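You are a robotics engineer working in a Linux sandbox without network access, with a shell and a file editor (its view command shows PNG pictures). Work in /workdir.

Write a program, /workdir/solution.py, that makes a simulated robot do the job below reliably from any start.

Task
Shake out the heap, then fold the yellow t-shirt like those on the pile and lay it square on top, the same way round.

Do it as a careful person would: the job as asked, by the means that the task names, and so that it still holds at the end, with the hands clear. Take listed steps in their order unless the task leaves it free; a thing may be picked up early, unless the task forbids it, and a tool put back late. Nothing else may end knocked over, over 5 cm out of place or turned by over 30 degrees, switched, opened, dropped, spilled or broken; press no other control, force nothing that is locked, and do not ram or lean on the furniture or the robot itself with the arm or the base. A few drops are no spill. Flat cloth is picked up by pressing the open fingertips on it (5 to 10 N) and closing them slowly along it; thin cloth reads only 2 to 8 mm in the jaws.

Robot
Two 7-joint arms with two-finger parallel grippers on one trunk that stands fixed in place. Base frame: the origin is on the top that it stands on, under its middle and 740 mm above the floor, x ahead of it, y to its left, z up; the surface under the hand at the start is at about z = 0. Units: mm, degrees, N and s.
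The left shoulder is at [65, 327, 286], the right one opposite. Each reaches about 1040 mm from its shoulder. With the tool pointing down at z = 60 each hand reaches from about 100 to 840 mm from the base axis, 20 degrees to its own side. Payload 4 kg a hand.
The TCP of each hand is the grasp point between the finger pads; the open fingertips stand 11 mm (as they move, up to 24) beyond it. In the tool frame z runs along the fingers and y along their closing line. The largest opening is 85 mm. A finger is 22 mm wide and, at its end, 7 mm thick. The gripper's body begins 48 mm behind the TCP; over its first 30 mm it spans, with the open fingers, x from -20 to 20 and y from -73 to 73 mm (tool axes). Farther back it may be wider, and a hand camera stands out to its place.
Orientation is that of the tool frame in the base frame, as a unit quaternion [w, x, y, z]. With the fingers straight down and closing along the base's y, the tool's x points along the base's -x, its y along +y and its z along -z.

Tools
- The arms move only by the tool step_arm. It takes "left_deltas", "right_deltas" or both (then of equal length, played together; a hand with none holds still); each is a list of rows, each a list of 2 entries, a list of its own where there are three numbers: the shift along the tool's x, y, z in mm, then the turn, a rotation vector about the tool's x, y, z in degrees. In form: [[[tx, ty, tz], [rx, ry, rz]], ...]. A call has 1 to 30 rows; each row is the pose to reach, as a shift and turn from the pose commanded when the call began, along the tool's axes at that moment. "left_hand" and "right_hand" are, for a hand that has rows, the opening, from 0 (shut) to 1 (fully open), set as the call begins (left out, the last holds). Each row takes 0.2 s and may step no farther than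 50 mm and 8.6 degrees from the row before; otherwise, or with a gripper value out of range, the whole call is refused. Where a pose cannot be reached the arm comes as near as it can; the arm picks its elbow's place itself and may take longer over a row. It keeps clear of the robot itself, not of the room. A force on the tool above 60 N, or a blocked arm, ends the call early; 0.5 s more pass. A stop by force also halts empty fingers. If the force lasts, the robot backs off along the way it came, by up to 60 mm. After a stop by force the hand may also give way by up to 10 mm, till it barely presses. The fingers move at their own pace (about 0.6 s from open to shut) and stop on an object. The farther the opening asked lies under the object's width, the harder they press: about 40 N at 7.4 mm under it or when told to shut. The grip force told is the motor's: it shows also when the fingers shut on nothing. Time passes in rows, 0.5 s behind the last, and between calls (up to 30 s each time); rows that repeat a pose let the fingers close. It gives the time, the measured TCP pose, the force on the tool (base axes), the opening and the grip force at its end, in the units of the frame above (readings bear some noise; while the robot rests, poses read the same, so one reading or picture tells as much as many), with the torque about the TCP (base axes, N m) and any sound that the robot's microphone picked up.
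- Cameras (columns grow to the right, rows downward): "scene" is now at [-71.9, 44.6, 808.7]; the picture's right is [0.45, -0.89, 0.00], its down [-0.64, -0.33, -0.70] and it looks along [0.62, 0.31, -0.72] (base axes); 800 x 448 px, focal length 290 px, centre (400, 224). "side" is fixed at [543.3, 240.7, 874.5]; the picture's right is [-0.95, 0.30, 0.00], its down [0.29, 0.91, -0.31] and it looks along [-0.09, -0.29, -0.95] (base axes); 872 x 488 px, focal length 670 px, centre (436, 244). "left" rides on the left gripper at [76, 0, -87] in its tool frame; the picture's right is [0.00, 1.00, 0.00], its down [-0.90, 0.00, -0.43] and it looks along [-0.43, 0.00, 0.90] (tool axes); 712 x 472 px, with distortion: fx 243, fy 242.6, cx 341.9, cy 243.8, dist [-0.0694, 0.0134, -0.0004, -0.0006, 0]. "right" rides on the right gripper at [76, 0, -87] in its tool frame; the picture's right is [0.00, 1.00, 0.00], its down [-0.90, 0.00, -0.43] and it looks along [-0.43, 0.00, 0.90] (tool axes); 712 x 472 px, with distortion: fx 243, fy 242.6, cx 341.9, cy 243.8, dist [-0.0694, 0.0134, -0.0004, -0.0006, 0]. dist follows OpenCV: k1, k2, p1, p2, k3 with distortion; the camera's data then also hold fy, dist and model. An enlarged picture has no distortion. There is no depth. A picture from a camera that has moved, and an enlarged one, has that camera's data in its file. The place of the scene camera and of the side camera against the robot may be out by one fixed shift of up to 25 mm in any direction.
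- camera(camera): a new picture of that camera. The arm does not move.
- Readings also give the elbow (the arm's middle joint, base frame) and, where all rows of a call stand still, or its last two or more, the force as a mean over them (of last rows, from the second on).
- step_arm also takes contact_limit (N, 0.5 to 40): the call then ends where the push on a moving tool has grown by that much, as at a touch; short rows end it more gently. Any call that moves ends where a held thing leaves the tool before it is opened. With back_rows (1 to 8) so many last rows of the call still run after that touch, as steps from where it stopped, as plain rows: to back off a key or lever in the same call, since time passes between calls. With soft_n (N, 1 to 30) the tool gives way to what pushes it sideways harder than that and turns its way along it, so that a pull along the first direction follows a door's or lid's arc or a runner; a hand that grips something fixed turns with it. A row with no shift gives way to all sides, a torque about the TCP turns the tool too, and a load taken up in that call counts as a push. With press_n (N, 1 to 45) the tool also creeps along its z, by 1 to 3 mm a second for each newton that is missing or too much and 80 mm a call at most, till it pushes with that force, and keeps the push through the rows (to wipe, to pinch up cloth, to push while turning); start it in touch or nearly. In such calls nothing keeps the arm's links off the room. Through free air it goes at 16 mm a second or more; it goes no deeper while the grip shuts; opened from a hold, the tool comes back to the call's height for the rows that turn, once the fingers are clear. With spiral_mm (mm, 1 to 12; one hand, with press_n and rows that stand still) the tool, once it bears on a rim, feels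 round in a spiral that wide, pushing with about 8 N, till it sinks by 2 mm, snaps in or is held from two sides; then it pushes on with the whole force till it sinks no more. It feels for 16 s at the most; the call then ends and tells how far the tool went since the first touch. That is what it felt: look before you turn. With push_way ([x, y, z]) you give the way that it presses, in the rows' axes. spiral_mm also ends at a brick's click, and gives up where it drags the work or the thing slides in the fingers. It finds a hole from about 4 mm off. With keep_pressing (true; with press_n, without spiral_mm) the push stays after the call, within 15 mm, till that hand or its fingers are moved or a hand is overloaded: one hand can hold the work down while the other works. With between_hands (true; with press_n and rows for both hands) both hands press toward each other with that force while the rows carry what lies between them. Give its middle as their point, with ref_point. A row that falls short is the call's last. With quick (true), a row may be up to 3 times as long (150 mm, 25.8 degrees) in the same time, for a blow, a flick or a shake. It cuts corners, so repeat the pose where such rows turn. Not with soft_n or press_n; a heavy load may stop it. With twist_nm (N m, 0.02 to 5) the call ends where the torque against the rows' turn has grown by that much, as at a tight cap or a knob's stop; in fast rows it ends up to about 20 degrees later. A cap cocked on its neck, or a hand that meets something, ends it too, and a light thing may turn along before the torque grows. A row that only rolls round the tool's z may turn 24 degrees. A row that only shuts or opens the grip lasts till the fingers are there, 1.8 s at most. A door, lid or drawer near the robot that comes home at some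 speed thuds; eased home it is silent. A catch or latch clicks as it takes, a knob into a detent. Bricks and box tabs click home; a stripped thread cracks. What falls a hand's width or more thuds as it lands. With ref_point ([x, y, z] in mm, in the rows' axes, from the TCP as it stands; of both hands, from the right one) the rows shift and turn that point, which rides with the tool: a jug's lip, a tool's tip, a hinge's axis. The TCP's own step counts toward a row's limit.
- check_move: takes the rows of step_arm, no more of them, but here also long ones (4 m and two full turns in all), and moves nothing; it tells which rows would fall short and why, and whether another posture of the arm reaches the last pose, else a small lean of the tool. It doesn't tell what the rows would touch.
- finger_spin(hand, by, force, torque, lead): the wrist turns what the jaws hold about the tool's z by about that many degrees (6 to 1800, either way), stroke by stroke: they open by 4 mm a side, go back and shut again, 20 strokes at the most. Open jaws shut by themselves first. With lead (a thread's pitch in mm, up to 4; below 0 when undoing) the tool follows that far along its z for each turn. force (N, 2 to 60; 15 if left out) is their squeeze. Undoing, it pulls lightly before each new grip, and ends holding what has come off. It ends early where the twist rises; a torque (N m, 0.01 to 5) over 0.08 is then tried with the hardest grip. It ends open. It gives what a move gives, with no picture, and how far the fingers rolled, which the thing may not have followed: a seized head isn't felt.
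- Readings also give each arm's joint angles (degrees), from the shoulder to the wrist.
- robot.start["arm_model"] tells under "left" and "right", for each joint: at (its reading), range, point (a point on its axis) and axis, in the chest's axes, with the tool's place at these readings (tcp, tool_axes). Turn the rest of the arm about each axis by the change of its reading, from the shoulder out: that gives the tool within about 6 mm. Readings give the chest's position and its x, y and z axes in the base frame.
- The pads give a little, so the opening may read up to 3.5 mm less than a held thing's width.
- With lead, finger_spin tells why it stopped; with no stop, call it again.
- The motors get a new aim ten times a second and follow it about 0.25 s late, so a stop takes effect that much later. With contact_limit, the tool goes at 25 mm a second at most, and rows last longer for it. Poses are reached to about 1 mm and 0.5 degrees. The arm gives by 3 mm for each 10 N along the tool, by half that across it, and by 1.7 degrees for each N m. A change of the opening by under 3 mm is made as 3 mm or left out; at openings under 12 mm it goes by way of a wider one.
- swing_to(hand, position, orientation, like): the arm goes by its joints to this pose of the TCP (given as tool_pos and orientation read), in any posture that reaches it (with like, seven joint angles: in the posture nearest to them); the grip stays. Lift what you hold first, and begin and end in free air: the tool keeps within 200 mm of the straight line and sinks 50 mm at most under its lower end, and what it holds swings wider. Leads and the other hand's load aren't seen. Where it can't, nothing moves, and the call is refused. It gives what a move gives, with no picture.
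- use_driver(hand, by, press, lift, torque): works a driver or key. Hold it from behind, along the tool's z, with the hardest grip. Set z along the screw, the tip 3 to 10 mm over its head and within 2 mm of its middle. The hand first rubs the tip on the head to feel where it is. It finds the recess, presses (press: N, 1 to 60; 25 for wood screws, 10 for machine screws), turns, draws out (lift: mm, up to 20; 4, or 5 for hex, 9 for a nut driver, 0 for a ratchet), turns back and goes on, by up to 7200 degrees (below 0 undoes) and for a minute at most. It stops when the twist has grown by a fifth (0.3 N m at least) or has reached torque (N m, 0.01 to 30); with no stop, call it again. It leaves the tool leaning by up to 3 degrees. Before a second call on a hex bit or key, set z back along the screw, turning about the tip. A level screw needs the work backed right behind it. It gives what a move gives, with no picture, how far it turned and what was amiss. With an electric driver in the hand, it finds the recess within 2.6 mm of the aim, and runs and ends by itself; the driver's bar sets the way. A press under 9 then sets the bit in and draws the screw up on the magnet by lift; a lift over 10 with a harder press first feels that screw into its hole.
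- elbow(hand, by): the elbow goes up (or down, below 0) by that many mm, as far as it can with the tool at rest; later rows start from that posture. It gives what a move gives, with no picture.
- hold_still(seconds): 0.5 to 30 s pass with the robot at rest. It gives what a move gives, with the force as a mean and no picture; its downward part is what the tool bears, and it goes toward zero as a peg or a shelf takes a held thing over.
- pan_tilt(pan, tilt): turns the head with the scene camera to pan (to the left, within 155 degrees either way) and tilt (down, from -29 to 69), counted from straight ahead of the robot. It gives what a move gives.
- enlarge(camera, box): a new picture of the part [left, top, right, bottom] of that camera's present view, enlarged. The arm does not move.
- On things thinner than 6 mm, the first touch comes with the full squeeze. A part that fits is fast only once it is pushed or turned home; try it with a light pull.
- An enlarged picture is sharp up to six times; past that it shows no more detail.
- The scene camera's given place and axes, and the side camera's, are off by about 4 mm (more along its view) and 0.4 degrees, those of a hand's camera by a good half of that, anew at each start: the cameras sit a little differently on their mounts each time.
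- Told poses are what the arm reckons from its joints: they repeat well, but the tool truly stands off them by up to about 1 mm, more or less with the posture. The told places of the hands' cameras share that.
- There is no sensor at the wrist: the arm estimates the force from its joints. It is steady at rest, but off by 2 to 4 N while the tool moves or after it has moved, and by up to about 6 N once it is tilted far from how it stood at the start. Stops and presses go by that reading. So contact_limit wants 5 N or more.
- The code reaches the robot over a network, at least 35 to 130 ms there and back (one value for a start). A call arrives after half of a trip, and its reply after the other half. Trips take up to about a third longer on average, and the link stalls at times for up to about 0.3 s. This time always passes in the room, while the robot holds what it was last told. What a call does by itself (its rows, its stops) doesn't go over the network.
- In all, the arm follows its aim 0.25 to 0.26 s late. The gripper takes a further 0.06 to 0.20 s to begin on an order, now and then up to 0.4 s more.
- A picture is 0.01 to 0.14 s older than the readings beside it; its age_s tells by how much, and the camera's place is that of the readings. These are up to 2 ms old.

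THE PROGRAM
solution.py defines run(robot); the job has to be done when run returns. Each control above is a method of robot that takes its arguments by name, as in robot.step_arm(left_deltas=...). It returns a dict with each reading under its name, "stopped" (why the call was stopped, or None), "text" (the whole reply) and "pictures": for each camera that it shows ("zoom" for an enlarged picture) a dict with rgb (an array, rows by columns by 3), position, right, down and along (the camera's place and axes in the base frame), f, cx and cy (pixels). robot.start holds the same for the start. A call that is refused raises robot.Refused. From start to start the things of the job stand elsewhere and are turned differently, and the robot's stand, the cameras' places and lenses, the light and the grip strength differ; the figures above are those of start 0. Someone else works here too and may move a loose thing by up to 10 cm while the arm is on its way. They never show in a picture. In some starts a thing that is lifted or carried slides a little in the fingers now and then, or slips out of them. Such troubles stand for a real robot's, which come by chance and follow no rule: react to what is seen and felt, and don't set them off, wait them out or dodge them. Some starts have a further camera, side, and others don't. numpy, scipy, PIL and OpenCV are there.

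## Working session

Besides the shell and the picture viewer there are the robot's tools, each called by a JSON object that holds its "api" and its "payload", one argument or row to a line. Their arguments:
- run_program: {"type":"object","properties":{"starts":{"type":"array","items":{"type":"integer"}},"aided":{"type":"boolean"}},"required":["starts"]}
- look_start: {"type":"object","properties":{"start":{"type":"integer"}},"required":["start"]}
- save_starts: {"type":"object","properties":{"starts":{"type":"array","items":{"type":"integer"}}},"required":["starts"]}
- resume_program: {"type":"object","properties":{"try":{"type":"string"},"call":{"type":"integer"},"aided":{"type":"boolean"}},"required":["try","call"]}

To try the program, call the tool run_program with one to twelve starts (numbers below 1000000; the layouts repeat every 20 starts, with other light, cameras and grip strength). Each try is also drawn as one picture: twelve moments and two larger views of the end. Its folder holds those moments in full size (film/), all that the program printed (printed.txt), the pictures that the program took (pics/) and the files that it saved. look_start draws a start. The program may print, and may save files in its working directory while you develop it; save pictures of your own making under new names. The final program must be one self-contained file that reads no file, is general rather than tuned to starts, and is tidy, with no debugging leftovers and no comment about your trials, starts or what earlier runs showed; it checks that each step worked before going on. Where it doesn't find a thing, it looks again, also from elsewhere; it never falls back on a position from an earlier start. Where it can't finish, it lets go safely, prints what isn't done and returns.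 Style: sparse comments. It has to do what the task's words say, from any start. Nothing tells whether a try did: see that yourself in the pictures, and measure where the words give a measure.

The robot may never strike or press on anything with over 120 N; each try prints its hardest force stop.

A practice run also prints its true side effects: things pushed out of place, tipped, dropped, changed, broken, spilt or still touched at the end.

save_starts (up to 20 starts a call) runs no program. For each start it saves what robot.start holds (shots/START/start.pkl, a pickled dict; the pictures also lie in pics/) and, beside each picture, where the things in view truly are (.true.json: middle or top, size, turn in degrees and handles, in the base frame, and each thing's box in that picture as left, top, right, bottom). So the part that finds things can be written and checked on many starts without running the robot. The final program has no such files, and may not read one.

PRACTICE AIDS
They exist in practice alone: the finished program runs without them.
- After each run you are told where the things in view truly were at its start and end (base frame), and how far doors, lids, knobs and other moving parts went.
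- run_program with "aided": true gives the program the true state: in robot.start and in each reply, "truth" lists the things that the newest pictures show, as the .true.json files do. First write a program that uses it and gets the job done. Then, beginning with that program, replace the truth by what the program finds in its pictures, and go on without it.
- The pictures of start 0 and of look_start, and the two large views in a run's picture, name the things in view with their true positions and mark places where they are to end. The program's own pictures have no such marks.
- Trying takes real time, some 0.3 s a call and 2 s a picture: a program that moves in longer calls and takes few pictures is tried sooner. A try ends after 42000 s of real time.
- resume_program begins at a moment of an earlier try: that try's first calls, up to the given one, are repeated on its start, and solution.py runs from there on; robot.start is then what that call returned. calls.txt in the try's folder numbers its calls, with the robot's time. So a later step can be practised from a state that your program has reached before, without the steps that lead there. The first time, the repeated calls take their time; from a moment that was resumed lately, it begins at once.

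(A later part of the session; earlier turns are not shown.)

```bash
cd /workdir && sed -n 280,415p src/job.py
```

```text
            points = Sight(self.view(place, 170), room, place, 15, 560).points
            if len(points) > (4000 if on_pile else 1000):
                sight = self.look(points.mean(0), 10)
                return self.take_middle(sight, sight.points.mean(0))
        if not on_pile:
            raise Stuck('the shirt is not on the table')
        hand = self.nearest_hand(centre)
        self.go({OTHER[hand]: self.rest(OTHER[hand])}, step=100)
        self.pinch({hand: self.stance(hand, centre, [arms.heading(hand, centre)])}, {hand: room.pile.frame.x * 3}, room.top + 10, 46)

    def take_tail(self, hold_on):
        """Lifts the shirt and draws it out on the table, then pinches the end that trails last."""
        arms, room, (hand,) = self.arms, self.room, self.gripping
        top, low, tails = (590, 210, (130, 270)) if hold_on else (390, 110, (240, 330))
        end, tails = vec(0, DRAG, low), [vec(0, y, 0) for y in tails]
        spots = [(('alone', hand), vec(0, 0), 1), (('alone', hand), end, .5), (('low', hand), end, .5)]
        spots += [('flat', vec(x, y), .15) for x in (-110, -40, 40, 110) for y in np.linspace(tails[0][1] - 70, DRAG, 6)]
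        pairs = [(end, tail) if hand == LEFT else (tail, end) for tail in tails] if hold_on else []
        plans = {h: room.place(spots + [(('pinch', h), tail, 1) for tail in tails], pairs, [1]) for h in ([OTHER[hand]] if hold_on else HANDS)}
        taker = min(plans, key=lambda h: plans[h][0] + 8 * (h == LEFT))
        line = plans[taker][1]
        log('plan tail', hand, taker, round(plans[taker][0], 1), line.origin, round(bearing(line.y)))  #DEV
        yaws = bearing(line.y) + vec(0, 180)
        yaw, _ = self.wrist(hand, yaws + (0 if hold_on else 90), line(0, 0), later=line(0, DRAG))
        self.go({hand: arms.at(hand, z=max(arms.pose[hand][2], top * .6)), OTHER[hand]: self.rest(OTHER[hand])},
                {hand: pose(line(0, 0), top, yaw)}, step=70, grip={OTHER[hand]: 85})
        arms.raise_elbow(hand)
        # The tip trails only if it is dragged as it lands.
        self.go({hand: arms.at(hand, line(0, 330), top - 160)}, {hand: arms.at(hand, line(0, DRAG), low)})
        if not hold_on:
            self.drop(hand)
        other, centre = arms.pose[hand] if hold_on else self.rest(OTHER[taker]), line.place(np.mean(tails, 0)[:2])
        self.go({taker: arms.viewpoint(taker, centre, 280, other), OTHER[taker]: other}, step=100)
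        sight = Sight([arms.picture(taker)], room, centre, 6, 300)
        dump(sight)  #DEV
        points = sight.points[line.local(sight.points)[:, 1] < DRAG - (170 if hold_on else 50)]
        if len(points) < 100:
            self.corner[hand] = None
            raise Lost('no end of the shirt lies within reach')
        far = norm(points - line(0, DRAG)) - 4 * np.maximum(room.cost(('pinch', taker), points) - 20, 0)
        spot, inward, _ = sight.end(points[far.argmax()])
        stances = [self.stance(taker, spot, options) for options in (yaws, yaws[:1], yaws[1:])]
        self.pinch({taker: max(stances, key=lambda p: min(arms.gap({taker: at_height(p, 100)}), 30))}, {taker: inward}, thickness=5, opening=46)
        self.corner[taker] = SHOULDER if not hold_on else HEM if self.corner[hand][1] > MIDDLE else SLEEVE

    def stretch(self, z):
        """Draws the held edge taut; gives the span at which it hangs straight."""
        self.go(self.pair(middle(self.arms.pose), z, 590), step=25, contact_limit=6)
        return np.clip(self.span() - 14 - .25 * max(self.span() - 430, 0), 250, 530)

    def shake(self, z, span, size):
        centre, flick = middle(self.arms.pose), across(unit(apart(self.arms.pose))) * size
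        up, down = self.pair(centre + flick, z + 1.2 * size, span - 10), self.pair(centre - flick, z - size / 3, span - 10)
        self.go(up, down, down, up, up, down, down, up, up, self.pair(centre, z, span), step=140)

    def spread(self, lay, depth, span=None, shake=45, keep=None):
        """Shakes the held shirt out and draws it down along the frame's -x, so that it trails flat; gives the span."""
        z = depth + 45
        self.carry(lay(depth * .6, 0), z, span or max(self.span() - 20, 260), lay.y)
        if span is None:
            self.shake(z, self.stretch(z), shake)
            span = self.stretch(z)
        else:
            self.shake(z, span, shake)
        log('span', round(span))  #DEV
        self.go(self.pair(lay(depth + 50, 0), depth + 10, span), step=70)
        slack = span - max(span - 400, 0) / 7
        low = max(10, self.room.floor(np.linspace(lay(10, -span / 2), lay(10, span / 2), 30)).max())
        self.go(self.pair(lay(25, 0), low + 12, slack), self.pair(lay(0, 0), low, slack))
        self.release([h for h in HANDS if h != keep], slide=-lay.x * 42)
        return span

    def plan(self, left, right, senses, then, sag=0):
        """Where to lay the shirt by these two points, so that one of the pairs in then can be taken next; and the cost."""
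        key = str((left, right, senses, then))
        if key not in self.plans:
            hung, half = hanging(left, right), norm(left - right) / 2
            depth = hung.local(OUTLINE)[:, 0].max() + sag

            def laid(point):
                x, y = hung.local(point)
                return vec(abs(x + sag * max(1 - (y / half) ** 4, 0)) - PLEAT, y, 0)

            def place(pair):
                hands = [((kind, h), p, 1) for kind, places in (('low', low), ('high', high), ('pinch', pair)) for h, p in zip(HANDS, places)]
                return self.room.place(spots + hands, [low, high, pair], senses)

            low, high = ([vec(x, s * half, z) for s in (1, -1)] for x, z in ((-20, 10), (depth + 50, depth + 10)))
            spots = [('lie', laid(point), .25 if point[1] < 330 else .12) for point in PARTS]
            spots += [('over', laid(point), 1 / len(WEIGHT)) for point in WEIGHT]
            spots += [('rim', laid(point), .3 if abs(point[0]) < 210 else .1) for point in RIM]
            spots += [('taut', vec(x, y), .3) for x in (-25, 10) for y in np.linspace(-half - 20, half + 20, 9)]
            self.plans[key] = min((place([laid(point) for point in pair]) for pair in then), key=lambda plan: plan[0])
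        return self.plans[key]

    def spread_by_ends(self, keep):
        """Most often these are a sleeve and the hem's far corner. One hand holds on."""
        grips = [SLEEVE if self.corner[h][1] > MIDDLE else HEM * [-1, 1] for h in HANDS]
        then = [grip if h == keep else ARM * [-1, 1] for h, grip in zip(HANDS, grips)]
        cost, lay = self.plan(*grips, (1, -1), [then], sag=50)
        log('plan ends', keep, round(cost, 1), lay.origin, round(bearing(lay.x)), lay.sense)  #DEV
        span = self.spread(lay, 370, keep=keep)
        return Shirt(self.look(lay(160, 0)), lay, span)

    def reach_cost(self, left, right):
        return sum(self.room.cost(('pinch', h), xy) for h, xy in zip(HANDS, (left, right))) + self.room.crowding(vec(left, 0), vec(right, 0))

    def holds(self, shirt):
        return shirt.holds({h: self.arms.pose[h][:2] for h in self.gripping}) if shirt.fit > .8 else []

    def let_go(self, lay):
        if self.gripping:
            self.release(list(self.gripping), slide=-lay.x * 42)

    def take_pair(self, left, right, lay):
        """Pinches two holds, with the jaws across the line between them."""
        line, half = bearing(left.place - right.place), norm(left.point - right.point) / 2
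        turn = wrap(bearing(lay.y) - 90) - wrap(line - 90)
        holds = {h: (hold, lay(0, s * half)) for h, hold, s in zip(HANDS, (left, right), (1, -1)) if hold.hand is None}
        options = []
        for yaws in itertools.product((line, line + 180), repeat=len(holds)):
            choice = [(h, hold.place, [yaw], turn, later) for (h, (hold, later)), yaw in zip(holds.items(), yaws)]
            spots = {h: self.stance(h, *rest) for h, *rest in choice}
            twists = vec(*[self.wrist(h, yaw, xy, *rest)[1] for h, xy, yaw, *rest in choice])
            options.append((twists.sum() / 100 + short(-twists, -WRIST_PLAY).sum() / 4 + short(self.arms.gap(spots), 35), spots))
        spots = min(options, key=lambda option: option[0])[1]
        flat = all(hold.flat for hold, _ in holds.values())
        self.pinch(spots, {h: hold.inward for h, (hold, _) in holds.items()}, *((3, OPENING) if flat else (5, 44)))

    def best_pair(self, shirt, face_up):
        """The two holds by which the shirt is best laid again, the frame for that, and whether it will lie face up."""
        pairs, options = [], []
        for left, right in itertools.permutations(self.holds(shirt), 2):
            hung = hanging(left.point, right.point)
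            free = all(hung.local(w)[0] > 0 and single(hung, w, 30) for w in WAIST)
            if left.hand != RIGHT and right.hand != LEFT and norm(left.point - right.point) > 295 and free:
```

```bash
cd /workdir && cat src/head.py src/devlog.py src/vision.py
```

```text
import collections
import itertools

import cv2
import numpy as np
from scipy import ndimage as ndi, optimize, stats
from scipy.spatial.transform import Rotation as Rot

UP = np.array([0.0, 0.0, 1.0])


def vec(*parts):
    return np.hstack(parts).astype(float)


def norm(v):
    return np.linalg.norm(v, axis=-1)


def unit(v):
    return np.asarray(v, float) / (norm(v) + 1e-9)


def way(degrees):
    return np.array([np.cos(np.radians(degrees)), np.sin(np.radians(degrees))])


def bearing(v):
    return np.degrees(np.arctan2(v[1], v[0]))


def across(v):
    return np.array([-v[1], v[0]])


def wrap(degrees, span=360.0):
    return (degrees + span / 2) % span - span / 2


import time, pickle, sys, traceback
np.set_printoptions(precision=0, suppress=True, linewidth=200)
LOGFILE = None; SNAP = True
def log(*a):
    global LOGFILE
    LOGFILE = LOGFILE or open('log.txt', 'w')
    print(*a, file=LOGFILE, flush=True)
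class Logged:
    def __init__(s, robot):
        s.r = robot; s.start = robot.start; s.Refused = robot.Refused; s.t0 = time.time(); s.n = 0; s.truth = None; s.P_ = None
        s.keep(robot.start)
    def keep(s, r):
        T = [t for t in r.get('truth') or [] if 'own_corners' in t]
        if T: s.truth = T[0]
        P = [(np.round(t['centre'][:2]).tolist(), t.get('yaw')) for t in r.get('truth') or [] if t['name'].startswith('folded') and t['centre'][2] > 20]
        if P and P != getattr(s, 'P_', None): s.P_ = P; log('   TRUE PILE', P)
        return bool(T)
    def __getattr__(s, name):
        def call(**kw):
            L = getattr(s.r, name)(**kw); s.n += 1
            who = [f.name for f in traceback.extract_stack()[:-1] if f.name[0] not in '<_' and f.name not in ('move', 'picture', 'call', 'run', 'swing', 'go')][-2:]
            if name in ('camera', 'enlarge'):
                if s.keep(L): log(f"  #{s.n} {name} {kw['camera']} truth", np.array(s.truth['own_corners']).astype(int).tolist(), np.array(s.truth['neck']).astype(int).tolist(), s.truth['lies_open'], s.truth['top_z'], 'C', np.array(s.truth['corners']).astype(int).tolist())
                else: log(f"  #{s.n} {name} {kw['camera']}")
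            elif name == 'check_move': log(f"  #{s.n} check", {k: v for k, v in L.items() if k != 'pictures'})
            elif 'time' in L:
                ex = [l for l in L['text'].split('\n') if not l.startswith(('left_', 'right_', 'chest', 'head', 'time', 'left joints', 'right joints'))]
                n = len(kw.get('left_deltas') or kw.get('right_deltas') or [])
                hs = [h for h in ('left', 'right') if h + '_deltas' in kw or kw.get('hand') == h]
                log(f"  #{s.n} t={L['time']} {'/'.join(who)} {name if name != 'step_arm' else n}", *[f"{h[0].upper()}{vec(L[h+'_tool_pos'])} F{vec(L[h+'_ft_force'])} w{L[h+'_grip_width']} q{vec(L[h+'_joint angles'])}" for h in hs], 'STOP ' + str(L['stopped']) if L['stopped'] else '', 'NOTE ' + str(ex) if ex else '')
                if SNAP and name == 'step_arm' and (who[-1] in ('spread', 'shake', 'stack', 'take_tail') and n > 4):
                    for c in ['side' if 'side' in s.start['pictures'] else 'scene'] + (hs[:1] if who[-1] == 'stack' else []): s.camera(camera=c)
            return L
        return call
DUMPS = [0]
def dump(sight):
    im = np.dstack([sight.known * 90 + sight.ink * 160, sight.known * 90 + sight.cloth * 120 - sight.ink * 200, sight.known * 90 + sight.cloth * 160 - sight.ink * 200]).clip(0, 255).astype(np.uint8)
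    DUMPS[0] += 1; cv2.imwrite(f'sight{DUMPS[0]:02d}.png', np.ascontiguousarray(im[::-1, ::-1].transpose(1, 0, 2))); log('   sight', DUMPS[0], sight.grid.centre)
# ---------------------------------------------------------------- pictures

def project(pic, pts):
    d = np.asarray(pts, float) - pic['position']
    z = d @ pic['along']
    x, y = d @ pic['right'] / np.maximum(z, 1), d @ pic['down'] / np.maximum(z, 1)
    ok = z > 10
    if pic.get('dist') is not None:
        k1, k2, p1, p2, k3 = pic['dist']
        r = np.minimum(x * x + y * y, 5)
        ok &= r < 5
        s = 1 + r * (k1 + r * (k2 + r * k3))
        x, y = x * s + 2 * p1 * x * y + p2 * (r + 2 * x * x), y * s + p1 * (r + 2 * y * y) + 2 * p2 * x * y
    u, v = pic['cx'] + pic['f'] * x, pic['cy'] + pic.get('fy', pic['f']) * y
    return np.where(ok, u, -1e4), np.where(ok, v, -1e4)


def sample(pic, pts, image=None):
    """The picture's values at these places, and whether each is in view."""
    image = pic['rgb'] if image is None else image
    u, v = project(pic, pts)
    seen = (u > 1) & (v > 1) & (u < image.shape[1] - 1) & (v < image.shape[0] - 1)
    u, v = (np.clip(c - .5, -9, 9999).astype(np.float32) for c in (u, v))
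    return cv2.remap(image, u, v, cv2.INTER_LINEAR, borderMode=cv2.BORDER_REPLICATE), seen


class Grid:
    """A level raster: columns along the heading, rows along the heading plus 90 degrees."""

    def __init__(self, centre, half, res, heading=0.0):
        self.centre, self.res = np.array(centre[:2], float), res
        self.axes = np.array([way(heading), way(heading + 90)])
        self.n = int(half / res)
        k = np.arange(-self.n, self.n + 1)
        self.xy = self.place(np.stack(np.meshgrid(k, k), -1) + self.n)

    def place(self, cell):
        return self.centre + (np.asarray(cell, float) - self.n) * self.res @ self.axes

    def cell(self, xy):
        return (np.asarray(xy, float)[..., :2] - self.centre) @ self.axes.T / self.res + self.n

    def at(self, z):
        return np.dstack([self.xy, np.broadcast_to(z, self.xy.shape[:2])])

    def fill(self, polygon):
        mask = np.zeros(self.xy.shape[:2], np.uint8)
        return cv2.fillPoly(mask, [np.round(self.cell(polygon) * 8).astype(np.int32)], 1, shift=3) > 0


def disc(radius):
    n = 2 * int(round(radius)) + 1
    return cv2.getStructuringElement(cv2.MORPH_ELLIPSE, (n, n))


def morph(mask, op, radius):
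    return cv2.morphologyEx(mask.astype(np.uint8), op, disc(radius)) > 0


def hsv(rgb):
    return np.moveaxis(cv2.cvtColor(rgb.astype(np.float32) / 255, cv2.COLOR_RGB2HSV), -1, 0)


def yellow(rgb):
    hue, saturation, value = hsv(rgb)
    return (hue > 27) & (hue < 64) & (saturation > .4) & (value > .12)


def on_hand(pic):
    return pic.get('dist') is not None


def covered(pic):
    """Pixels of a hand camera's picture that its own gripper or the other arm covers."""
    rows, cols = pic['rgb'].shape[:2]
    x, y = np.meshgrid((np.arange(cols) - pic['cx']) / pic['f'], (np.arange(rows) - pic['cy']) / pic['f'])
    fingers = (np.abs(x) > .28 - .25 * (y - .1)) & (np.abs(x) < .52 + 1.6 * (y - .1)) & (y > .08)
    mask = ((fingers | (y > .55)) & on_hand(pic)).astype(np.uint8)
    for centre, radius in zip(*pic.get('other arm', ())):
        u, v = project(pic, centre)
        if u > -1e4:
            cv2.circle(mask, (int(u), int(v)), int(1.15 * radius * pic['f'] / ((centre - pic['position']) @ pic['along'])), 1, -1)
    return mask


def look_down(pic, grid, z):
    """The picture laid on a level at height z, and where it shows that level."""
    rgb, seen = sample(pic, grid.at(z))
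    hidden, _ = sample(pic, grid.at(z), covered(pic))
    return rgb, seen & (hidden == 0)


def find_table(pics):
    """The table's outline, as the outward normals of its four edges and their offsets."""
    grid = Grid((250, 0), 900, 4)
    near = norm(grid.xy - (220, 0)) < 220
    votes, slopes = [], []
    for pic in pics:
        rgb, seen = look_down(pic, grid, 0)
        seen &= ~morph(yellow(rgb), cv2.MORPH_DILATE, 4) & (norm(grid.xy - pic['position'][:2]) < 1.6 * pic['position'][2])
        if (near & seen).sum() < 300:
            continue
        log = np.log(pic['rgb'].astype(np.float32) + 10)
        grey = log.mean(2)
        grain = cv2.medianBlur(np.abs(cv2.GaussianBlur(grey, (0, 0), .7) - cv2.GaussianBlur(grey, (0, 0), 2)), 5)
        tone = np.dstack([cv2.GaussianBlur(log - grey[..., None], (0, 0), 1.2), grey * .1, np.minimum(grain, .02) * 3])
        tone = np.dstack([sample(pic, grid.at(0), tone[..., i].copy())[0] for i in range(5)])
        apart = norm(tone - np.median(tone[near & seen], axis=0))
        votes.append(np.where(seen, np.clip(2 - apart / .03, 0, 1), np.nan))
        if on_hand(pic):
            slopes.append((seen, np.gradient(ndi.gaussian_filter(tone[..., :4], (1, 1, 0)), axis=(1, 0))))
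    known = np.isfinite(votes).any(0)
    places, top = grid.xy[known], np.nanmean(np.array(votes)[:, known], 0) - .6

    def outline(heading):
        normals = np.array([way(heading + 90 * k) for k in range(4)])
        reach = places[::3] @ normals.T
        offsets, total = np.full(4, 200.0), 0
        for k in list(range(4)) * 3:
            within = np.delete(reach < offsets, k, 1).all(1)
            gain = np.cumsum(np.bincount(((reach[within, k] + 2000) / 4).astype(int), top[::3][within], 1000))
            offsets[k], total = (550 + gain[550:].argmax() + 1) * 4 - 2000, gain[550:].max()
        return total, heading, offsets

    def first_edge(heading, offsets, k):
        """The innermost straight step in tone that the hands' pictures share."""
        normals = np.array([way(heading + 90 * i) for i in range(4)])
        reach = grid.xy @ normals.T
        within = np.delete(reach < offsets - 20, k, 2).all(2) & (reach[..., k] > 200)
        steps = []
        for seen, (dx, dy) in slopes:
            line = (reach[within & seen, k] / 3).astype(int)
            slope = (dx * normals[k, 0] + dy * normals[k, 1])[within & seen]
            count = np.bincount(line, minlength=600)
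            steps.append(np.where(count > 25, norm(np.stack([np.bincount(line, s, 600) for s in slope.T], 1)) / (count + 1), np.nan))
        shared = np.isfinite(steps).sum(0) > 1
        step = np.zeros(600)
        step[shared] = np.exp(np.nanmean(np.log(np.array(steps)[:, shared] + 1e-4), 0))
        step[int(offsets[k] / 3) + 12:] = 0
        if step.max() < .003:
            return 0, offsets[k]
        first = np.argmax(step > max(.003, .5 * step.max()))
        return step.max(), (first + step[first:first + 6].argmax() + .5) * 3

    _, heading, offsets = max((outline(a) for a in np.arange(0, 90, 3.0)), key=lambda o: o[0])
    edges = {turn: np.array([first_edge(turn, offsets, k) for k in range(4)]) for turn in heading + np.arange(-3, 3.1, 1)}
    heading = max(edges, key=lambda turn: edges[turn][:, 0].sum())
    return np.array([way(heading + 90 * k) for k in range(4)]), edges[heading][:, 1]
```

```bash
cd /workdir && cat src/motion.py
```

```text
# ---------------------------------------------------------------- arms

LEFT, RIGHT = HANDS = ('left', 'right')
OTHER = {LEFT: RIGHT, RIGHT: LEFT}
TIP = 24.0  # the shut fingertips stand this far beyond the TCP
WRIST_PLAY = 158.0
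# Balls round the camera, its counterpart and the jaws: their places from the fingertips in the tool's axes, and radii.
HAND = np.array([(76, 0, -111, 33), (60, 0, -165, 33), (-38, 0, -135, 22), (0, 52, -75, 22), (0, -52, -75, 22), (0, 0, -75, 30), (0, 0, -30, 22)])
MAST = np.array([(0, 0, 50), (40, 0, 100), (0, 0, 150)] + [(-.08 * z, 0, z) for z in range(200, 850, 50)])


def pose(xy, z, yaw, lean=(0, 0)):
    """Place of the shut fingertips, bearing of the camera's side, and the fingers' lean as a level vector in degrees."""
    return vec(xy[:2], z, yaw, lean)


def at_height(p, z):
    return pose(p, z, p[3], p[4:])


def pointing(lean):
    angle = norm(lean)[..., None]
    return np.concatenate([np.radians(lean) * np.sinc(angle / 180), -np.cos(np.radians(angle))], -1)


def leaning(fingers):
    return fingers[..., :2] / (norm(fingers[..., :2])[..., None] + 1e-9) * np.degrees(np.arccos(np.clip(-fingers[..., 2:], -1, 1)))


def orientation(p):
    return Rot.from_rotvec(vec(-across(p[4:]), 0), degrees=True) * Rot.from_euler('ZX', [p[3], 180], degrees=True)


def pose_of(tip, turn, near):
    """The pose with this orientation whose yaw is nearest to the given one."""
    lean = leaning(turn.apply(UP))
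    level = Rot.from_rotvec(vec(across(lean), 0), degrees=True) * turn
    return vec(tip, near + wrap(bearing(level.apply([1, 0, 0])) - near), lean)


class Arms:
    def __init__(self, robot):
        self.robot, self.now = robot, robot.start
        self.shoulder, self.links, self.pose = {}, {}, {}
        for hand in HANDS:
            model = robot.start['arm_model'][hand]
            joints = np.array(model['point']) + robot.start['chest position']
            self.shoulder[hand] = vec(joints[0][:2], joints[1][2])
            ends = np.vstack([joints[[1, 3, 5]], vec(model['tcp']) + robot.start['chest position']])
            self.links[hand] = norm(np.diff(ends, axis=0)) + [0, 0, TIP]
            self.pose[hand] = pose_of(self.tip(hand), self.turn(hand), 0)

    def turn(self, hand):
        return Rot.from_quat(np.roll(self.now[hand + '_orientation'], -1))

    def tip(self, hand):
        return vec(self.now[hand + '_tool_pos']) + self.turn(hand).apply(UP * TIP)

    def width(self, hand):
        return self.now[hand + '_grip_width']

    def force(self, hand):
        return vec(self.now[hand + '_ft_force'])

    def swivel(self, hand):
        return abs(self.now[hand + '_joint angles'][2])

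    def at(self, hand, xy=None, z=None, yaw=None):
        """The hand's present pose with these parts changed."""
        p = self.pose[hand]
        return pose(*[old if new is None else new for old, new in zip((p[:2], p[2], p[3]), (xy, z, yaw))], p[4:])

    def heading(self, hand, p):
        return bearing(vec(p)[:2] - self.shoulder[hand][:2])

    def plain(self, hand, xy, z):
        return pose(xy, z, self.heading(hand, xy))

    def bends(self, hand, p, lean):
        """Turn of the arm, then its shoulder, elbow and wrist angles, with the elbow uppermost."""
        upper, fore, tool = self.links[hand]
        fingers = pointing(lean)
        d = p[:3] - tool * fingers - self.shoulder[hand]
        r, z = norm(d[..., :2]), d[..., 2]
        elbow = np.arccos(np.clip((r * r + z * z - upper ** 2 - fore ** 2) / (2 * upper * fore), -1, 1))
        shoulder = np.arctan2(r, z) - np.arctan2(fore * np.sin(elbow), upper + fore * np.cos(elbow))
        outward = (d[..., :2] * fingers[..., :2]).sum(-1) / r
        wrist = np.arccos(np.clip(outward * np.sin(shoulder + elbow) + fingers[..., 2] * np.cos(shoulder + elbow), -1, 1))
        return np.degrees([np.arctan2(d[..., 1], d[..., 0]), shoulder, elbow, wrist])

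    def reaches(self, hand, p, lean):
        turn, _, elbow, wrist = self.bends(hand, p, lean)
        return (elbow > 28) & (elbow < 139) & (wrist < 106) & (np.abs(wrap(turn - self.heading(hand, p))) < 60)

    def reaching_lean(self, hand, p, along, limit):
        """The lean nearest to the pose's own, changed along one bearing, with which the arm gets there."""
        changes = np.arange(-limit, limit, .5)
        leans = p[4:] + changes[np.argsort(np.abs(changes)), None] * way(along)
        good = self.reaches(hand, p, leans)
        return leans[good.argmax()] if good.any() else None

    def reachable(self, hand, p):
        """The pose with its lean and yaw changed as far as the arm needs."""
        lean = self.reaching_lean(hand, p, self.heading(hand, p), 100)
        lean = p[4:] if lean is None else lean
        turn = self.bends(hand, p, lean)[0]
        return pose(p, p[2], np.clip(p[3], turn - WRIST_PLAY, turn + WRIST_PLAY), lean)

    def rolled(self, hand, p, line):
        """The pose turned about a level line through the fingertips, as far as the arm needs."""
        rolls = Rot.from_rotvec(np.outer(sorted(range(-72, 73), key=abs), vec(line, 0)), degrees=True)
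        good = self.reaches(hand, p, leaning(rolls.apply(pointing(p[4:]))))
        return pose_of(p[:3], rolls[int(good.argmax())] * orientation(p), p[3])

    def balls(self, hand, p):
        """Centres and radii of balls that cover the arm in this pose."""
        p = self.reachable(hand, p)
        (turn, slope, _, _), (upper, _, tool) = self.bends(hand, p, p[4:]), self.links[hand]
        shoulder, fingers = self.shoulder[hand], pointing(p[4:])
        joints = [shoulder * [1, 1, 0], shoulder, shoulder + upper * vec(way(turn) * way(slope)[1], way(slope)[0]),
                  p[:3] - tool * fingers, p[:3] - 120 * fingers]
        arm = np.vstack([np.linspace(a, b, 9)[1:] for a, b in zip(joints, joints[1:])])
        return np.vstack([arm, p[:3] + orientation(p).apply(HAND[:, :3])]), vec([50] * 24, [45] * 8, HAND[:, 3])

    def gap(self, poses):
        """The room between the two arms; a hand without a pose stays where it is."""
        (a, ra), (b, rb) = (self.balls(h, poses.get(h, self.pose[h])) for h in HANDS)
        return (norm(a[:, None] - b) - ra[:, None] - rb).min()

    def from_mast(self, hand, p):
        centres, radii = self.balls(hand, p)
        return (norm(centres[:, None] - MAST) - radii[:, None]).min() - 45

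    def least_gap(self, *ways):
        """The least room between the arms on the way from the first of these poses to the last."""
        at, least = {**self.pose, **ways[0]}, self.gap(ways[0])
        for goal in ways[1:]:
            n = int(max(np.abs(p - at[h]).max() for h, p in goal.items()) / 45) + 1
            for k in np.arange(1, n + 1) / n:
                least = min(least, self.gap({h: at[h] + (goal.get(h, at[h]) - at[h]) * k for h in HANDS}))
            at.update(goal)
        return least

    def swing(self, hand, p):
        aim = self.reachable(hand, p)
        turn, shoulder, elbow, wrist = self.bends(hand, aim, aim[4:])
        sign = 1 if hand == LEFT else -1
        like = vec(-sign * turn, shoulder, 0, elbow, 0, wrist, sign * (turn - aim[3]))
        self.now = self.robot.swing_to(hand=hand, position=(p[:3] - orientation(aim).apply(UP * TIP)).tolist(),
                                       orientation=np.roll(orientation(aim).as_quat(), 1).tolist(), like=like.tolist())
        self.pose[hand] = p

    def raise_elbow(self, hand, play=22):
        """Takes the elbow back to the top if it has wandered; the tool stays at rest."""
        if play < self.swivel(hand) < 85 and abs(self.now[hand + '_joint angles'][1]) > 12:
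            self.now = self.robot.elbow(hand=hand, by=150)

    def settle(self, hand, play):
        """Restores the usual posture, by a swing if need be; tells whether the arm has it."""
        self.raise_elbow(hand)
        try:
            if self.swivel(hand) > play:
                self.swing(hand, self.pose[hand])
        except self.robot.Refused:
            log('REFUSED')  #DEV
            return False
        return True

    def aimed(self, hand):
        """The TCP's commanded place and turn: a pressing tool stands back from its aim."""
        fingers = self.turn(hand).apply(UP)
        push = -self.force(hand) @ fingers
        return vec(self.now[hand + '_tool_pos']) + fingers * .3 * push * (push > 5), self.turn(hand)

    def rows(self, ways, step, twist):
        """Cuts a list of {hand: pose} into rows of TCP places and turns, short enough for the tool and for every joint."""
        def state(hand, p):
            p = self.reachable(hand, p)
            angles, turn = self.bends(hand, p, p[4:]), orientation(p)
            return p[:3] - turn.apply(UP * TIP), turn, vec(angles, angles[0] - p[3])

        def length(a, b):
            return max(norm(b[0] - a[0]) / step, np.degrees((a[1].inv() * b[1]).magnitude()) / twist, np.abs(b[2] - a[2]).max() / 10.5, 1e-6)

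        def between(a, b, k):
            return a[0] + k * (b[0] - a[0]), a[1] * Rot.from_rotvec(k * (a[1].inv() * b[1]).as_rotvec()), a[2] + k * (b[2] - a[2])

        at = {h: self.pose[h] for h in HANDS if any(h in w for w in ways)}
        rows = [{h: (*self.aimed(h), state(h, p)[2]) for h, p in at.items()}]
        for goal in ways:
            goal = {**at, **goal}
            n = int(max(np.abs(goal[h] - at[h]).max() for h in at) / 12) + 1
            fine = [rows[-1]] + [{h: state(h, at[h] + (goal[h] - at[h]) * k) for h in at} for k in np.arange(1, n + 1) / n]
            cost = np.cumsum([0] + [max(length(a[h], b[h]) for h in at) for a, b in zip(fine, fine[1:])])
            for c in np.linspace(0, cost[-1], int(np.ceil(cost[-1])) + 1)[1:]:
                i = min(np.searchsorted(cost, c), n)
                rows.append({h: between(fine[i - 1][h], fine[i][h], (c - cost[i - 1]) / (cost[i] - cost[i - 1])) for h in at})
            at = goal
        return rows[1:], at

    def deltas(self, rows):
        call = {}
        for hand in rows[0]:
            origin, turn = self.aimed(hand)
            call[hand + '_deltas'] = [[turn.inv().apply(r[hand][0] - origin).tolist(),
                                       (turn.inv() * r[hand][1]).as_rotvec(degrees=True).tolist()] for r in rows]
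        return call

    def move(self, *ways, step=46, grip=None, **options):
        """Runs through the poses, with the openings (mm) set first; tells whether the hands got to the last."""
        grip = grip or {}
        ways = [{**{h: self.pose[h] for h in grip}, **(ways[0] if ways else {})}, *ways[1:]]
        if step > 48:
            options['quick'] = True
        rows, goal = self.rows(ways, step, 16 if step > 48 else 8)
        for first in range(0, len(rows), 30):
            part = rows[first:first + 30]
            self.now = self.robot.step_arm(**self.deltas(part), **{h + '_hand': w / 85 for h, w in grip.items()}, **options)
            if self.now['stopped'] or any(norm(self.aimed(h)[0] - part[-1][h][0]) > 8 for h in goal):
                break
        arrived = all(norm(self.tip(h) - goal[h][:3]) < 14 for h in goal)
        for hand, p in goal.items():
            self.pose[hand] = p if arrived else pose_of(self.tip(hand), self.turn(hand), p[3])
        return arrived

    def viewpoint(self, hand, target, z=400, beside=None):
        """A pose from which the hand's camera looks down on the target, clear of the other hand's pose if that is given."""
        heading = self.heading(hand, target)
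        for tilt in sorted(np.arange(-30, 66, 2.0), key=lambda t: abs(t - 12)):
            c, s = way(tilt)
            back = 76 * c - 111 * s + (z + 76 * s + 111 * c) * np.tan(np.radians(tilt - 12))
            p = pose(target[:2] - way(heading) * back, z, heading, way(heading) * tilt)
            if (p[:2] - self.shoulder[hand][:2]) @ way(heading) > 230 and self.reaches(hand, p, p[4:]):
                if beside is None or self.gap({hand: p, OTHER[hand]: beside}) > 50:
                    return p
        return self.plain(hand, self.shoulder[hand][:2] + way(heading) * 300, z)

    def picture(self, camera):
        pic = self.robot.camera(camera=camera)['pictures'][camera]
        if camera in HANDS:
            pic['other arm'] = self.balls(OTHER[camera], self.pose[OTHER[camera]])
        return pic
```

```bash
cd /workdir && cat src/room.py; cat tools/crease.py
```

```text
# ---------------------------------------------------------------- table and pile

class Frame:
    """Level axes, of either handedness."""

    def __init__(self, origin, x, y):
        self.origin, self.x, self.y, self.axes = origin, x, y, np.array([x, y])
        self.sense = np.sign(across(x) @ y)

    def __call__(self, x, y):
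        return self.origin + x * self.x + y * self.y

    def place(self, xy):
        return self.origin + xy @ self.axes

    def local(self, xy):
        return (xy - self.origin) @ self.axes.T


class Pile:
    """A box whose frame has y toward the collar."""

    def __init__(self, x, y, heading, width, length, height):
        self.frame = Frame(vec(x, y), way(heading - 90), way(heading))
        self.size, self.height = vec(width, length), height
        self.mark, self.sticking_out = None, 0.0

    def distance(self, xy):
        beyond = np.abs(self.frame.local(xy)) - self.size / 2
        return norm(np.maximum(beyond, 0)) + np.minimum(beyond.max(-1), 0)

    def sight_gap(self, eye, xy, z=0.0):
        """How far the lines from the eye to these places at height z pass beside the pile."""
        levels = (eye[2] - np.linspace(8, self.height, 4)) / (eye[2] - z)
        return np.min([self.distance(eye[:2] + (xy - eye[:2]) * k) for k in levels], 0)


def solid(mask, radius):
    return morph(ndi.binary_fill_holes(morph(mask, cv2.MORPH_CLOSE, radius)), cv2.MORPH_OPEN, 1)


def ink(rgb, cloth, res):
    """How strongly each cell of the cloth is printed on: darker and greyer than the cloth around it."""
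    usual = cv2.medianBlur(rgb, 2 * int(22 / res) + 1).astype(np.float32) + 5
    rgb = rgb.astype(np.float32) + 5
    greyer = cv2.GaussianBlur(rgb[..., 2] / rgb[..., 0] - usual[..., 2] / usual[..., 0], (0, 0), 2.5 / res)
    darker = 1 - rgb[..., 0] / usual[..., 0]
    return morph(cloth, cv2.MORPH_ERODE, 9 / res) * np.clip((darker - .04) / .06, 0, 1) * np.clip((greyer - .005 - .15 * darker) / .015, 0, 1)


def find_pile(pics, inside, old=None):
    """The folded pile: the squarest yellow thing on the table, with the print at the end away from its collar."""
    grid = Grid((350, 0), 800, 4) if old is None else Grid(old.frame.origin, 280, 4)
    views = [look_down(pic, grid, 35) for pic in pics]
    shown = sum(seen * 1.0 for _, seen in views)
    cloth = sum((solid(yellow(rgb), 1) & seen) * 1.0 for rgb, seen in views) > .7 * shown
    depth = ndi.distance_transform_edt(solid(cloth & (inside(grid.xy) > 0), 1)) * grid.res
    cores, count = ndi.label(depth > 65)
    best = (.8, None)
    for core in range(1, count + 1):
        blob = (ndi.distance_transform_edt(cores != core) * grid.res < 90) & (depth > 0)
        box = cv2.minAreaRect(grid.xy[morph(blob, cv2.MORPH_OPEN, 4)].astype(np.float32))
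        if min(box[1]) > 165:
            best = max(best, (blob.sum() * grid.res ** 2 / np.prod(np.add(box[1], grid.res)), box), key=lambda b: b[0])
    if best[1] is None:
        return None
    centre, (length, width), heading = best[1]
    return fit_pile(pics, Pile(*centre, heading, width, length, 40 if old is None else old.height))


def fit_pile(pics, guess):
    """Takes the height from the print's parallax, the box from its outline, and the way round from the print's place."""
    grid = Grid(guess.frame.origin, 240, 2)
    rims, prints = [], []
    for pic in filter(on_hand, pics):
        eye = vec(pic['position'])
        rgb, seen = look_down(pic, grid, guess.height)
        cloth = solid(yellow(rgb), 2)
        rim = grid.xy[cloth & ~morph(cloth, cv2.MORPH_ERODE, 1) & morph(seen, cv2.MORPH_ERODE, 3)][::3]
        rims.append((eye, rim[np.abs(guess.sight_gap(eye, rim, guess.height)) < 25]))
        top = guess.distance(grid.xy) < -5
        if (cloth & seen)[top].mean() > .85:
            prints.append((eye, cv2.GaussianBlur(ink(rgb, cloth & seen & top, grid.res), (0, 0), 1.2)))
    if not prints or sum(len(rim) for _, rim in rims) < 100 or max(p.sum() for _, p in prints) < 5:
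        return None

    def printed(z):
        cells = [grid.cell(eye[:2] + (grid.xy - eye[:2]) * (eye[2] - guess.height) / (eye[2] - z)) for eye, _ in prints]
        return np.array([cv2.remap(p, c.astype(np.float32), None, cv2.INTER_LINEAR) for (_, p), c in zip(prints, cells)])

    def agreement(z):
        layers = printed(z)
        return (layers.sum(0) ** 2).sum() / (layers ** 2).sum()

    def misfit(p):
        return vec(*[Pile(*p, height).sight_gap(eye, rim, guess.height) for eye, rim in rims])

    height = guess.height if len(prints) < 2 else max(np.arange(16, 90, 2.0), key=agreement)
    start = vec(guess.frame.origin, bearing(guess.frame.y), guess.size)
    x, y, heading, width, length = box = optimize.least_squares(misfit, start, loss='cauchy', f_scale=5, max_nfev=25).x
    mark = grid.xy.reshape(-1, 2)[cv2.GaussianBlur(printed(height).sum(0), (0, 0), 12).argmax()]
    quarter = int(np.round(wrap(bearing(vec(x, y) - mark) - heading) / 90))
    pile = Pile(x, y, heading + 90 * quarter, *((length, width) if quarter % 2 else (width, length)), height)
    pile.mark, pile.sticking_out = mark, np.percentile(misfit(box), 99)
    return pile


def short(value, wanted):
    return (np.maximum(wanted - value, 0) / 10) ** 2


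def crossing(line):
    """What it costs to have the left hand this far from the right one."""
    return short(-abs(wrap(bearing(line) - 90)), -45 - norm(line) / 12) * 2


class Room:
    """The free table, as maps of what it costs to put cloth or a hand at each place."""

    def __init__(self, table, arms):
        self.normals, self.offsets = table
        self.arms, self.bases = arms, {h: arms.shoulder[h][:2] for h in HANDS}
        self.grid = Grid((300, 0), 1250, 5)
        self.pile, self.top, self.maps = None, 0.0, {}
        self.whim, self.chance = 0.0, np.random.default_rng(0)

    def inside(self, xy):
        return (self.offsets - xy @ self.normals.T).min(-1)

    def rest(self, hand):
        return self.bases[hand] + way(25 if hand == LEFT else -25) * 410

    def put_pile(self, pile):
        self.pile, xy = pile, self.grid.xy
        edge, beside, mast = self.inside(xy), pile.distance(xy), norm(xy)
        out = {h: norm(xy - self.bases[h]) for h in HANDS}
        posts = np.minimum(mast - 10, np.minimum(*out.values())) - 48
        roomy = .004 * (short(edge, 90) + short(beside, 110))
        maps = {'lie': .07 * short(edge, 5) + .3 * short(edge, -110) + short(beside, 5) + .5 * short(posts, 0) + roomy,
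                'flat': short(edge, 8) + short(beside, 22) + short(posts, 15) + roomy,
                'over': np.clip((20 - edge) / 50, 0, 1) / .06,
                'taut': short(beside, 22) + short(posts, 0),
                'rim': short(beside, 32)}
        for h in HANDS:
            aside = np.abs(bearing((xy - self.bases[h]).T).T)
            body = short(mast, 170) + short(out[OTHER[h]], 160) + short(out[h], 170) + 9 * short(-aside, -66)
            maps['high', h] = body + .03 * short(-out[h], -720)
            resting = np.linspace(self.bases[OTHER[h]], self.rest(OTHER[h]), 6)
            maps['alone', h] = maps['high', h] + .3 * short(np.min([norm(xy - p) for p in resting], 0), 200)
            maps['low', h] = body + .05 * short(out[h], 260) + .05 * short(-out[h], -730) + .05 * short(beside, 35)
            maps['pinch', h] = (body + .08 * short(out[h], 270) + .08 * short(-out[h], -700) + short(-out[h], -820)
                                + short(edge, 30) + short(beside, 48) + roomy)
        self.maps = {kind: values.astype(np.float32) for kind, values in maps.items()}

    def cost(self, kind, xy):
        column, row = np.clip(np.round(self.grid.cell(xy)).astype(int), 0, 2 * self.grid.n).T
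        return self.maps[kind][row, column]

    def crowding(self, left, right):
        """What it costs to have the fingertips at these two points."""
        yaw = bearing(left - right)
        gap = self.arms.gap({LEFT: pose(left, left[2], wrap(yaw)), RIGHT: pose(right, right[2], wrap(yaw + 180))})
        return crossing((left - right)[:2]) + .6 * short(gap, 50)

    def place(self, spots, pairs, senses):
        """The cheapest frame and its cost, for a list of (map, point, weight) and pairs of places of the two hands in it."""
        n, options = self.grid.n, []
        for angle, sense in itertools.product(np.arange(0, 360, 5.0), senses):
            axes = np.array([-sense * across(way(angle)), way(angle)])
            if sum(crossing((left - right)[:2] @ axes) for left, right in pairs) > 30:
                continue
            sums = [self.whim * self.chance.random(), 0]
            for kind, point, weight in spots:
                column, row = n + np.round(point[:2] @ axes / self.grid.res).astype(int)
                sums[kind == 'over'] += weight * self.maps[kind][row - 110:row + 111:2, column - 70:column + 91:2]
            # A shirt slides off once enough of it hangs over the table's edge.
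            total = sums[0] + sums[1] ** 3
            row, column = np.unravel_index(total.argmin(), total.shape)
            options.append((total.min(), Frame(self.grid.place((n - 70 + 2 * column, n - 110 + 2 * row)), *axes)))
        best = np.inf, None
        for cost, frame in sorted(options, key=lambda option: option[0]):
            if cost < best[0]:
                cost += sum(self.crowding(*[vec(frame.place(p[:2]), p[2]) for p in pair]) for pair in pairs)
                best = min(best, (cost, frame), key=lambda option: option[0])
        return best

    def floor(self, xy):
        """The lowest safe height of the fingertips."""
        return np.interp(self.pile.distance(xy), [18, 30], [self.top + 14, -30])


import sys,re,glob; sys.path[:0]=['/workdir','/workdir/tools','/tmp']
from cases import *; import cv2; from sheet import sheet
S.log=lambda *a:None
ims=[];lab=[]
def shadows(pic,stack):
    g=S.Grid(stack.frame.origin,140,2,S.bearing(stack.frame.x))
    rgb,seen=S.look_down(pic,g,stack.height)
    cloth=S.solid(S.yellow(rgb),2)&seen
    red=np.log(rgb[...,0].astype(np.float32)+5)
    closed=cv2.morphologyEx(cv2.GaussianBlur(red,(0,0),1),cv2.MORPH_CLOSE,S.disc(6))-cv2.GaussianBlur(red,(0,0),1)
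    printed=S.morph(cv2.GaussianBlur(S.ink(rgb,cloth,2),(0,0),1)>.25,cv2.MORPH_DILATE,3)
    x,y=np.moveaxis(stack.frame.local(g.xy),-1,0)
    zone=S.morph(cloth,cv2.MORPH_ERODE,3)&(stack.distance(g.xy)<-6)&~printed&(y<30)
    return rgb,closed,zone
res=[]
for run in sys.argv[1:]:
    L,P=index(run); ns=[]
    for i,l in enumerate(L):
        if i in P and 'side' not in l: ns.append(P[i])
        m=re.match(r'pile now \[(.*?)\] (\S+) \[(.*?)\] (\S+)',l)
        if m: pile=S.Pile(*V(m[1]),float(m[2]),*V(m[3]),float(m[4]))
        m=re.match(r'stack \[(.*?)\] (\S+) \[(.*?)\] (\S+)',l)
        if m:
            st=S.Pile(*pile.frame.place(V(m[1])),S.bearing(pile.frame.y)+float(m[2]),*V(m[3]),min(float(m[4]),64)); row=[]; sc=[]
            for n in ns[-2:]:
                rgb,c,zone=shadows(pic(run,n),st); im=rgb[...,::-1].copy(); sc.append([int(((c>t)&zone).sum()*4) for t in (.08,.12)])
                im2=im.copy(); im2[(c>.08)&zone]=(255,0,0); im2[(c>.12)&zone]=(0,0,255); im2[~zone]//=2
                row+=[im[::-1]]*(not row)+[im2[::-1]]
            res.append((sc[0][0]+sc[1][0],np.hstack(row),f'{run[9:]} {sc}'))
res.sort(key=lambda r:-r[0])
cv2.imwrite('/tmp/s.png',sheet([r[1] for r in res],4,res[0][1].shape[1],[r[2] for r in res]))
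```

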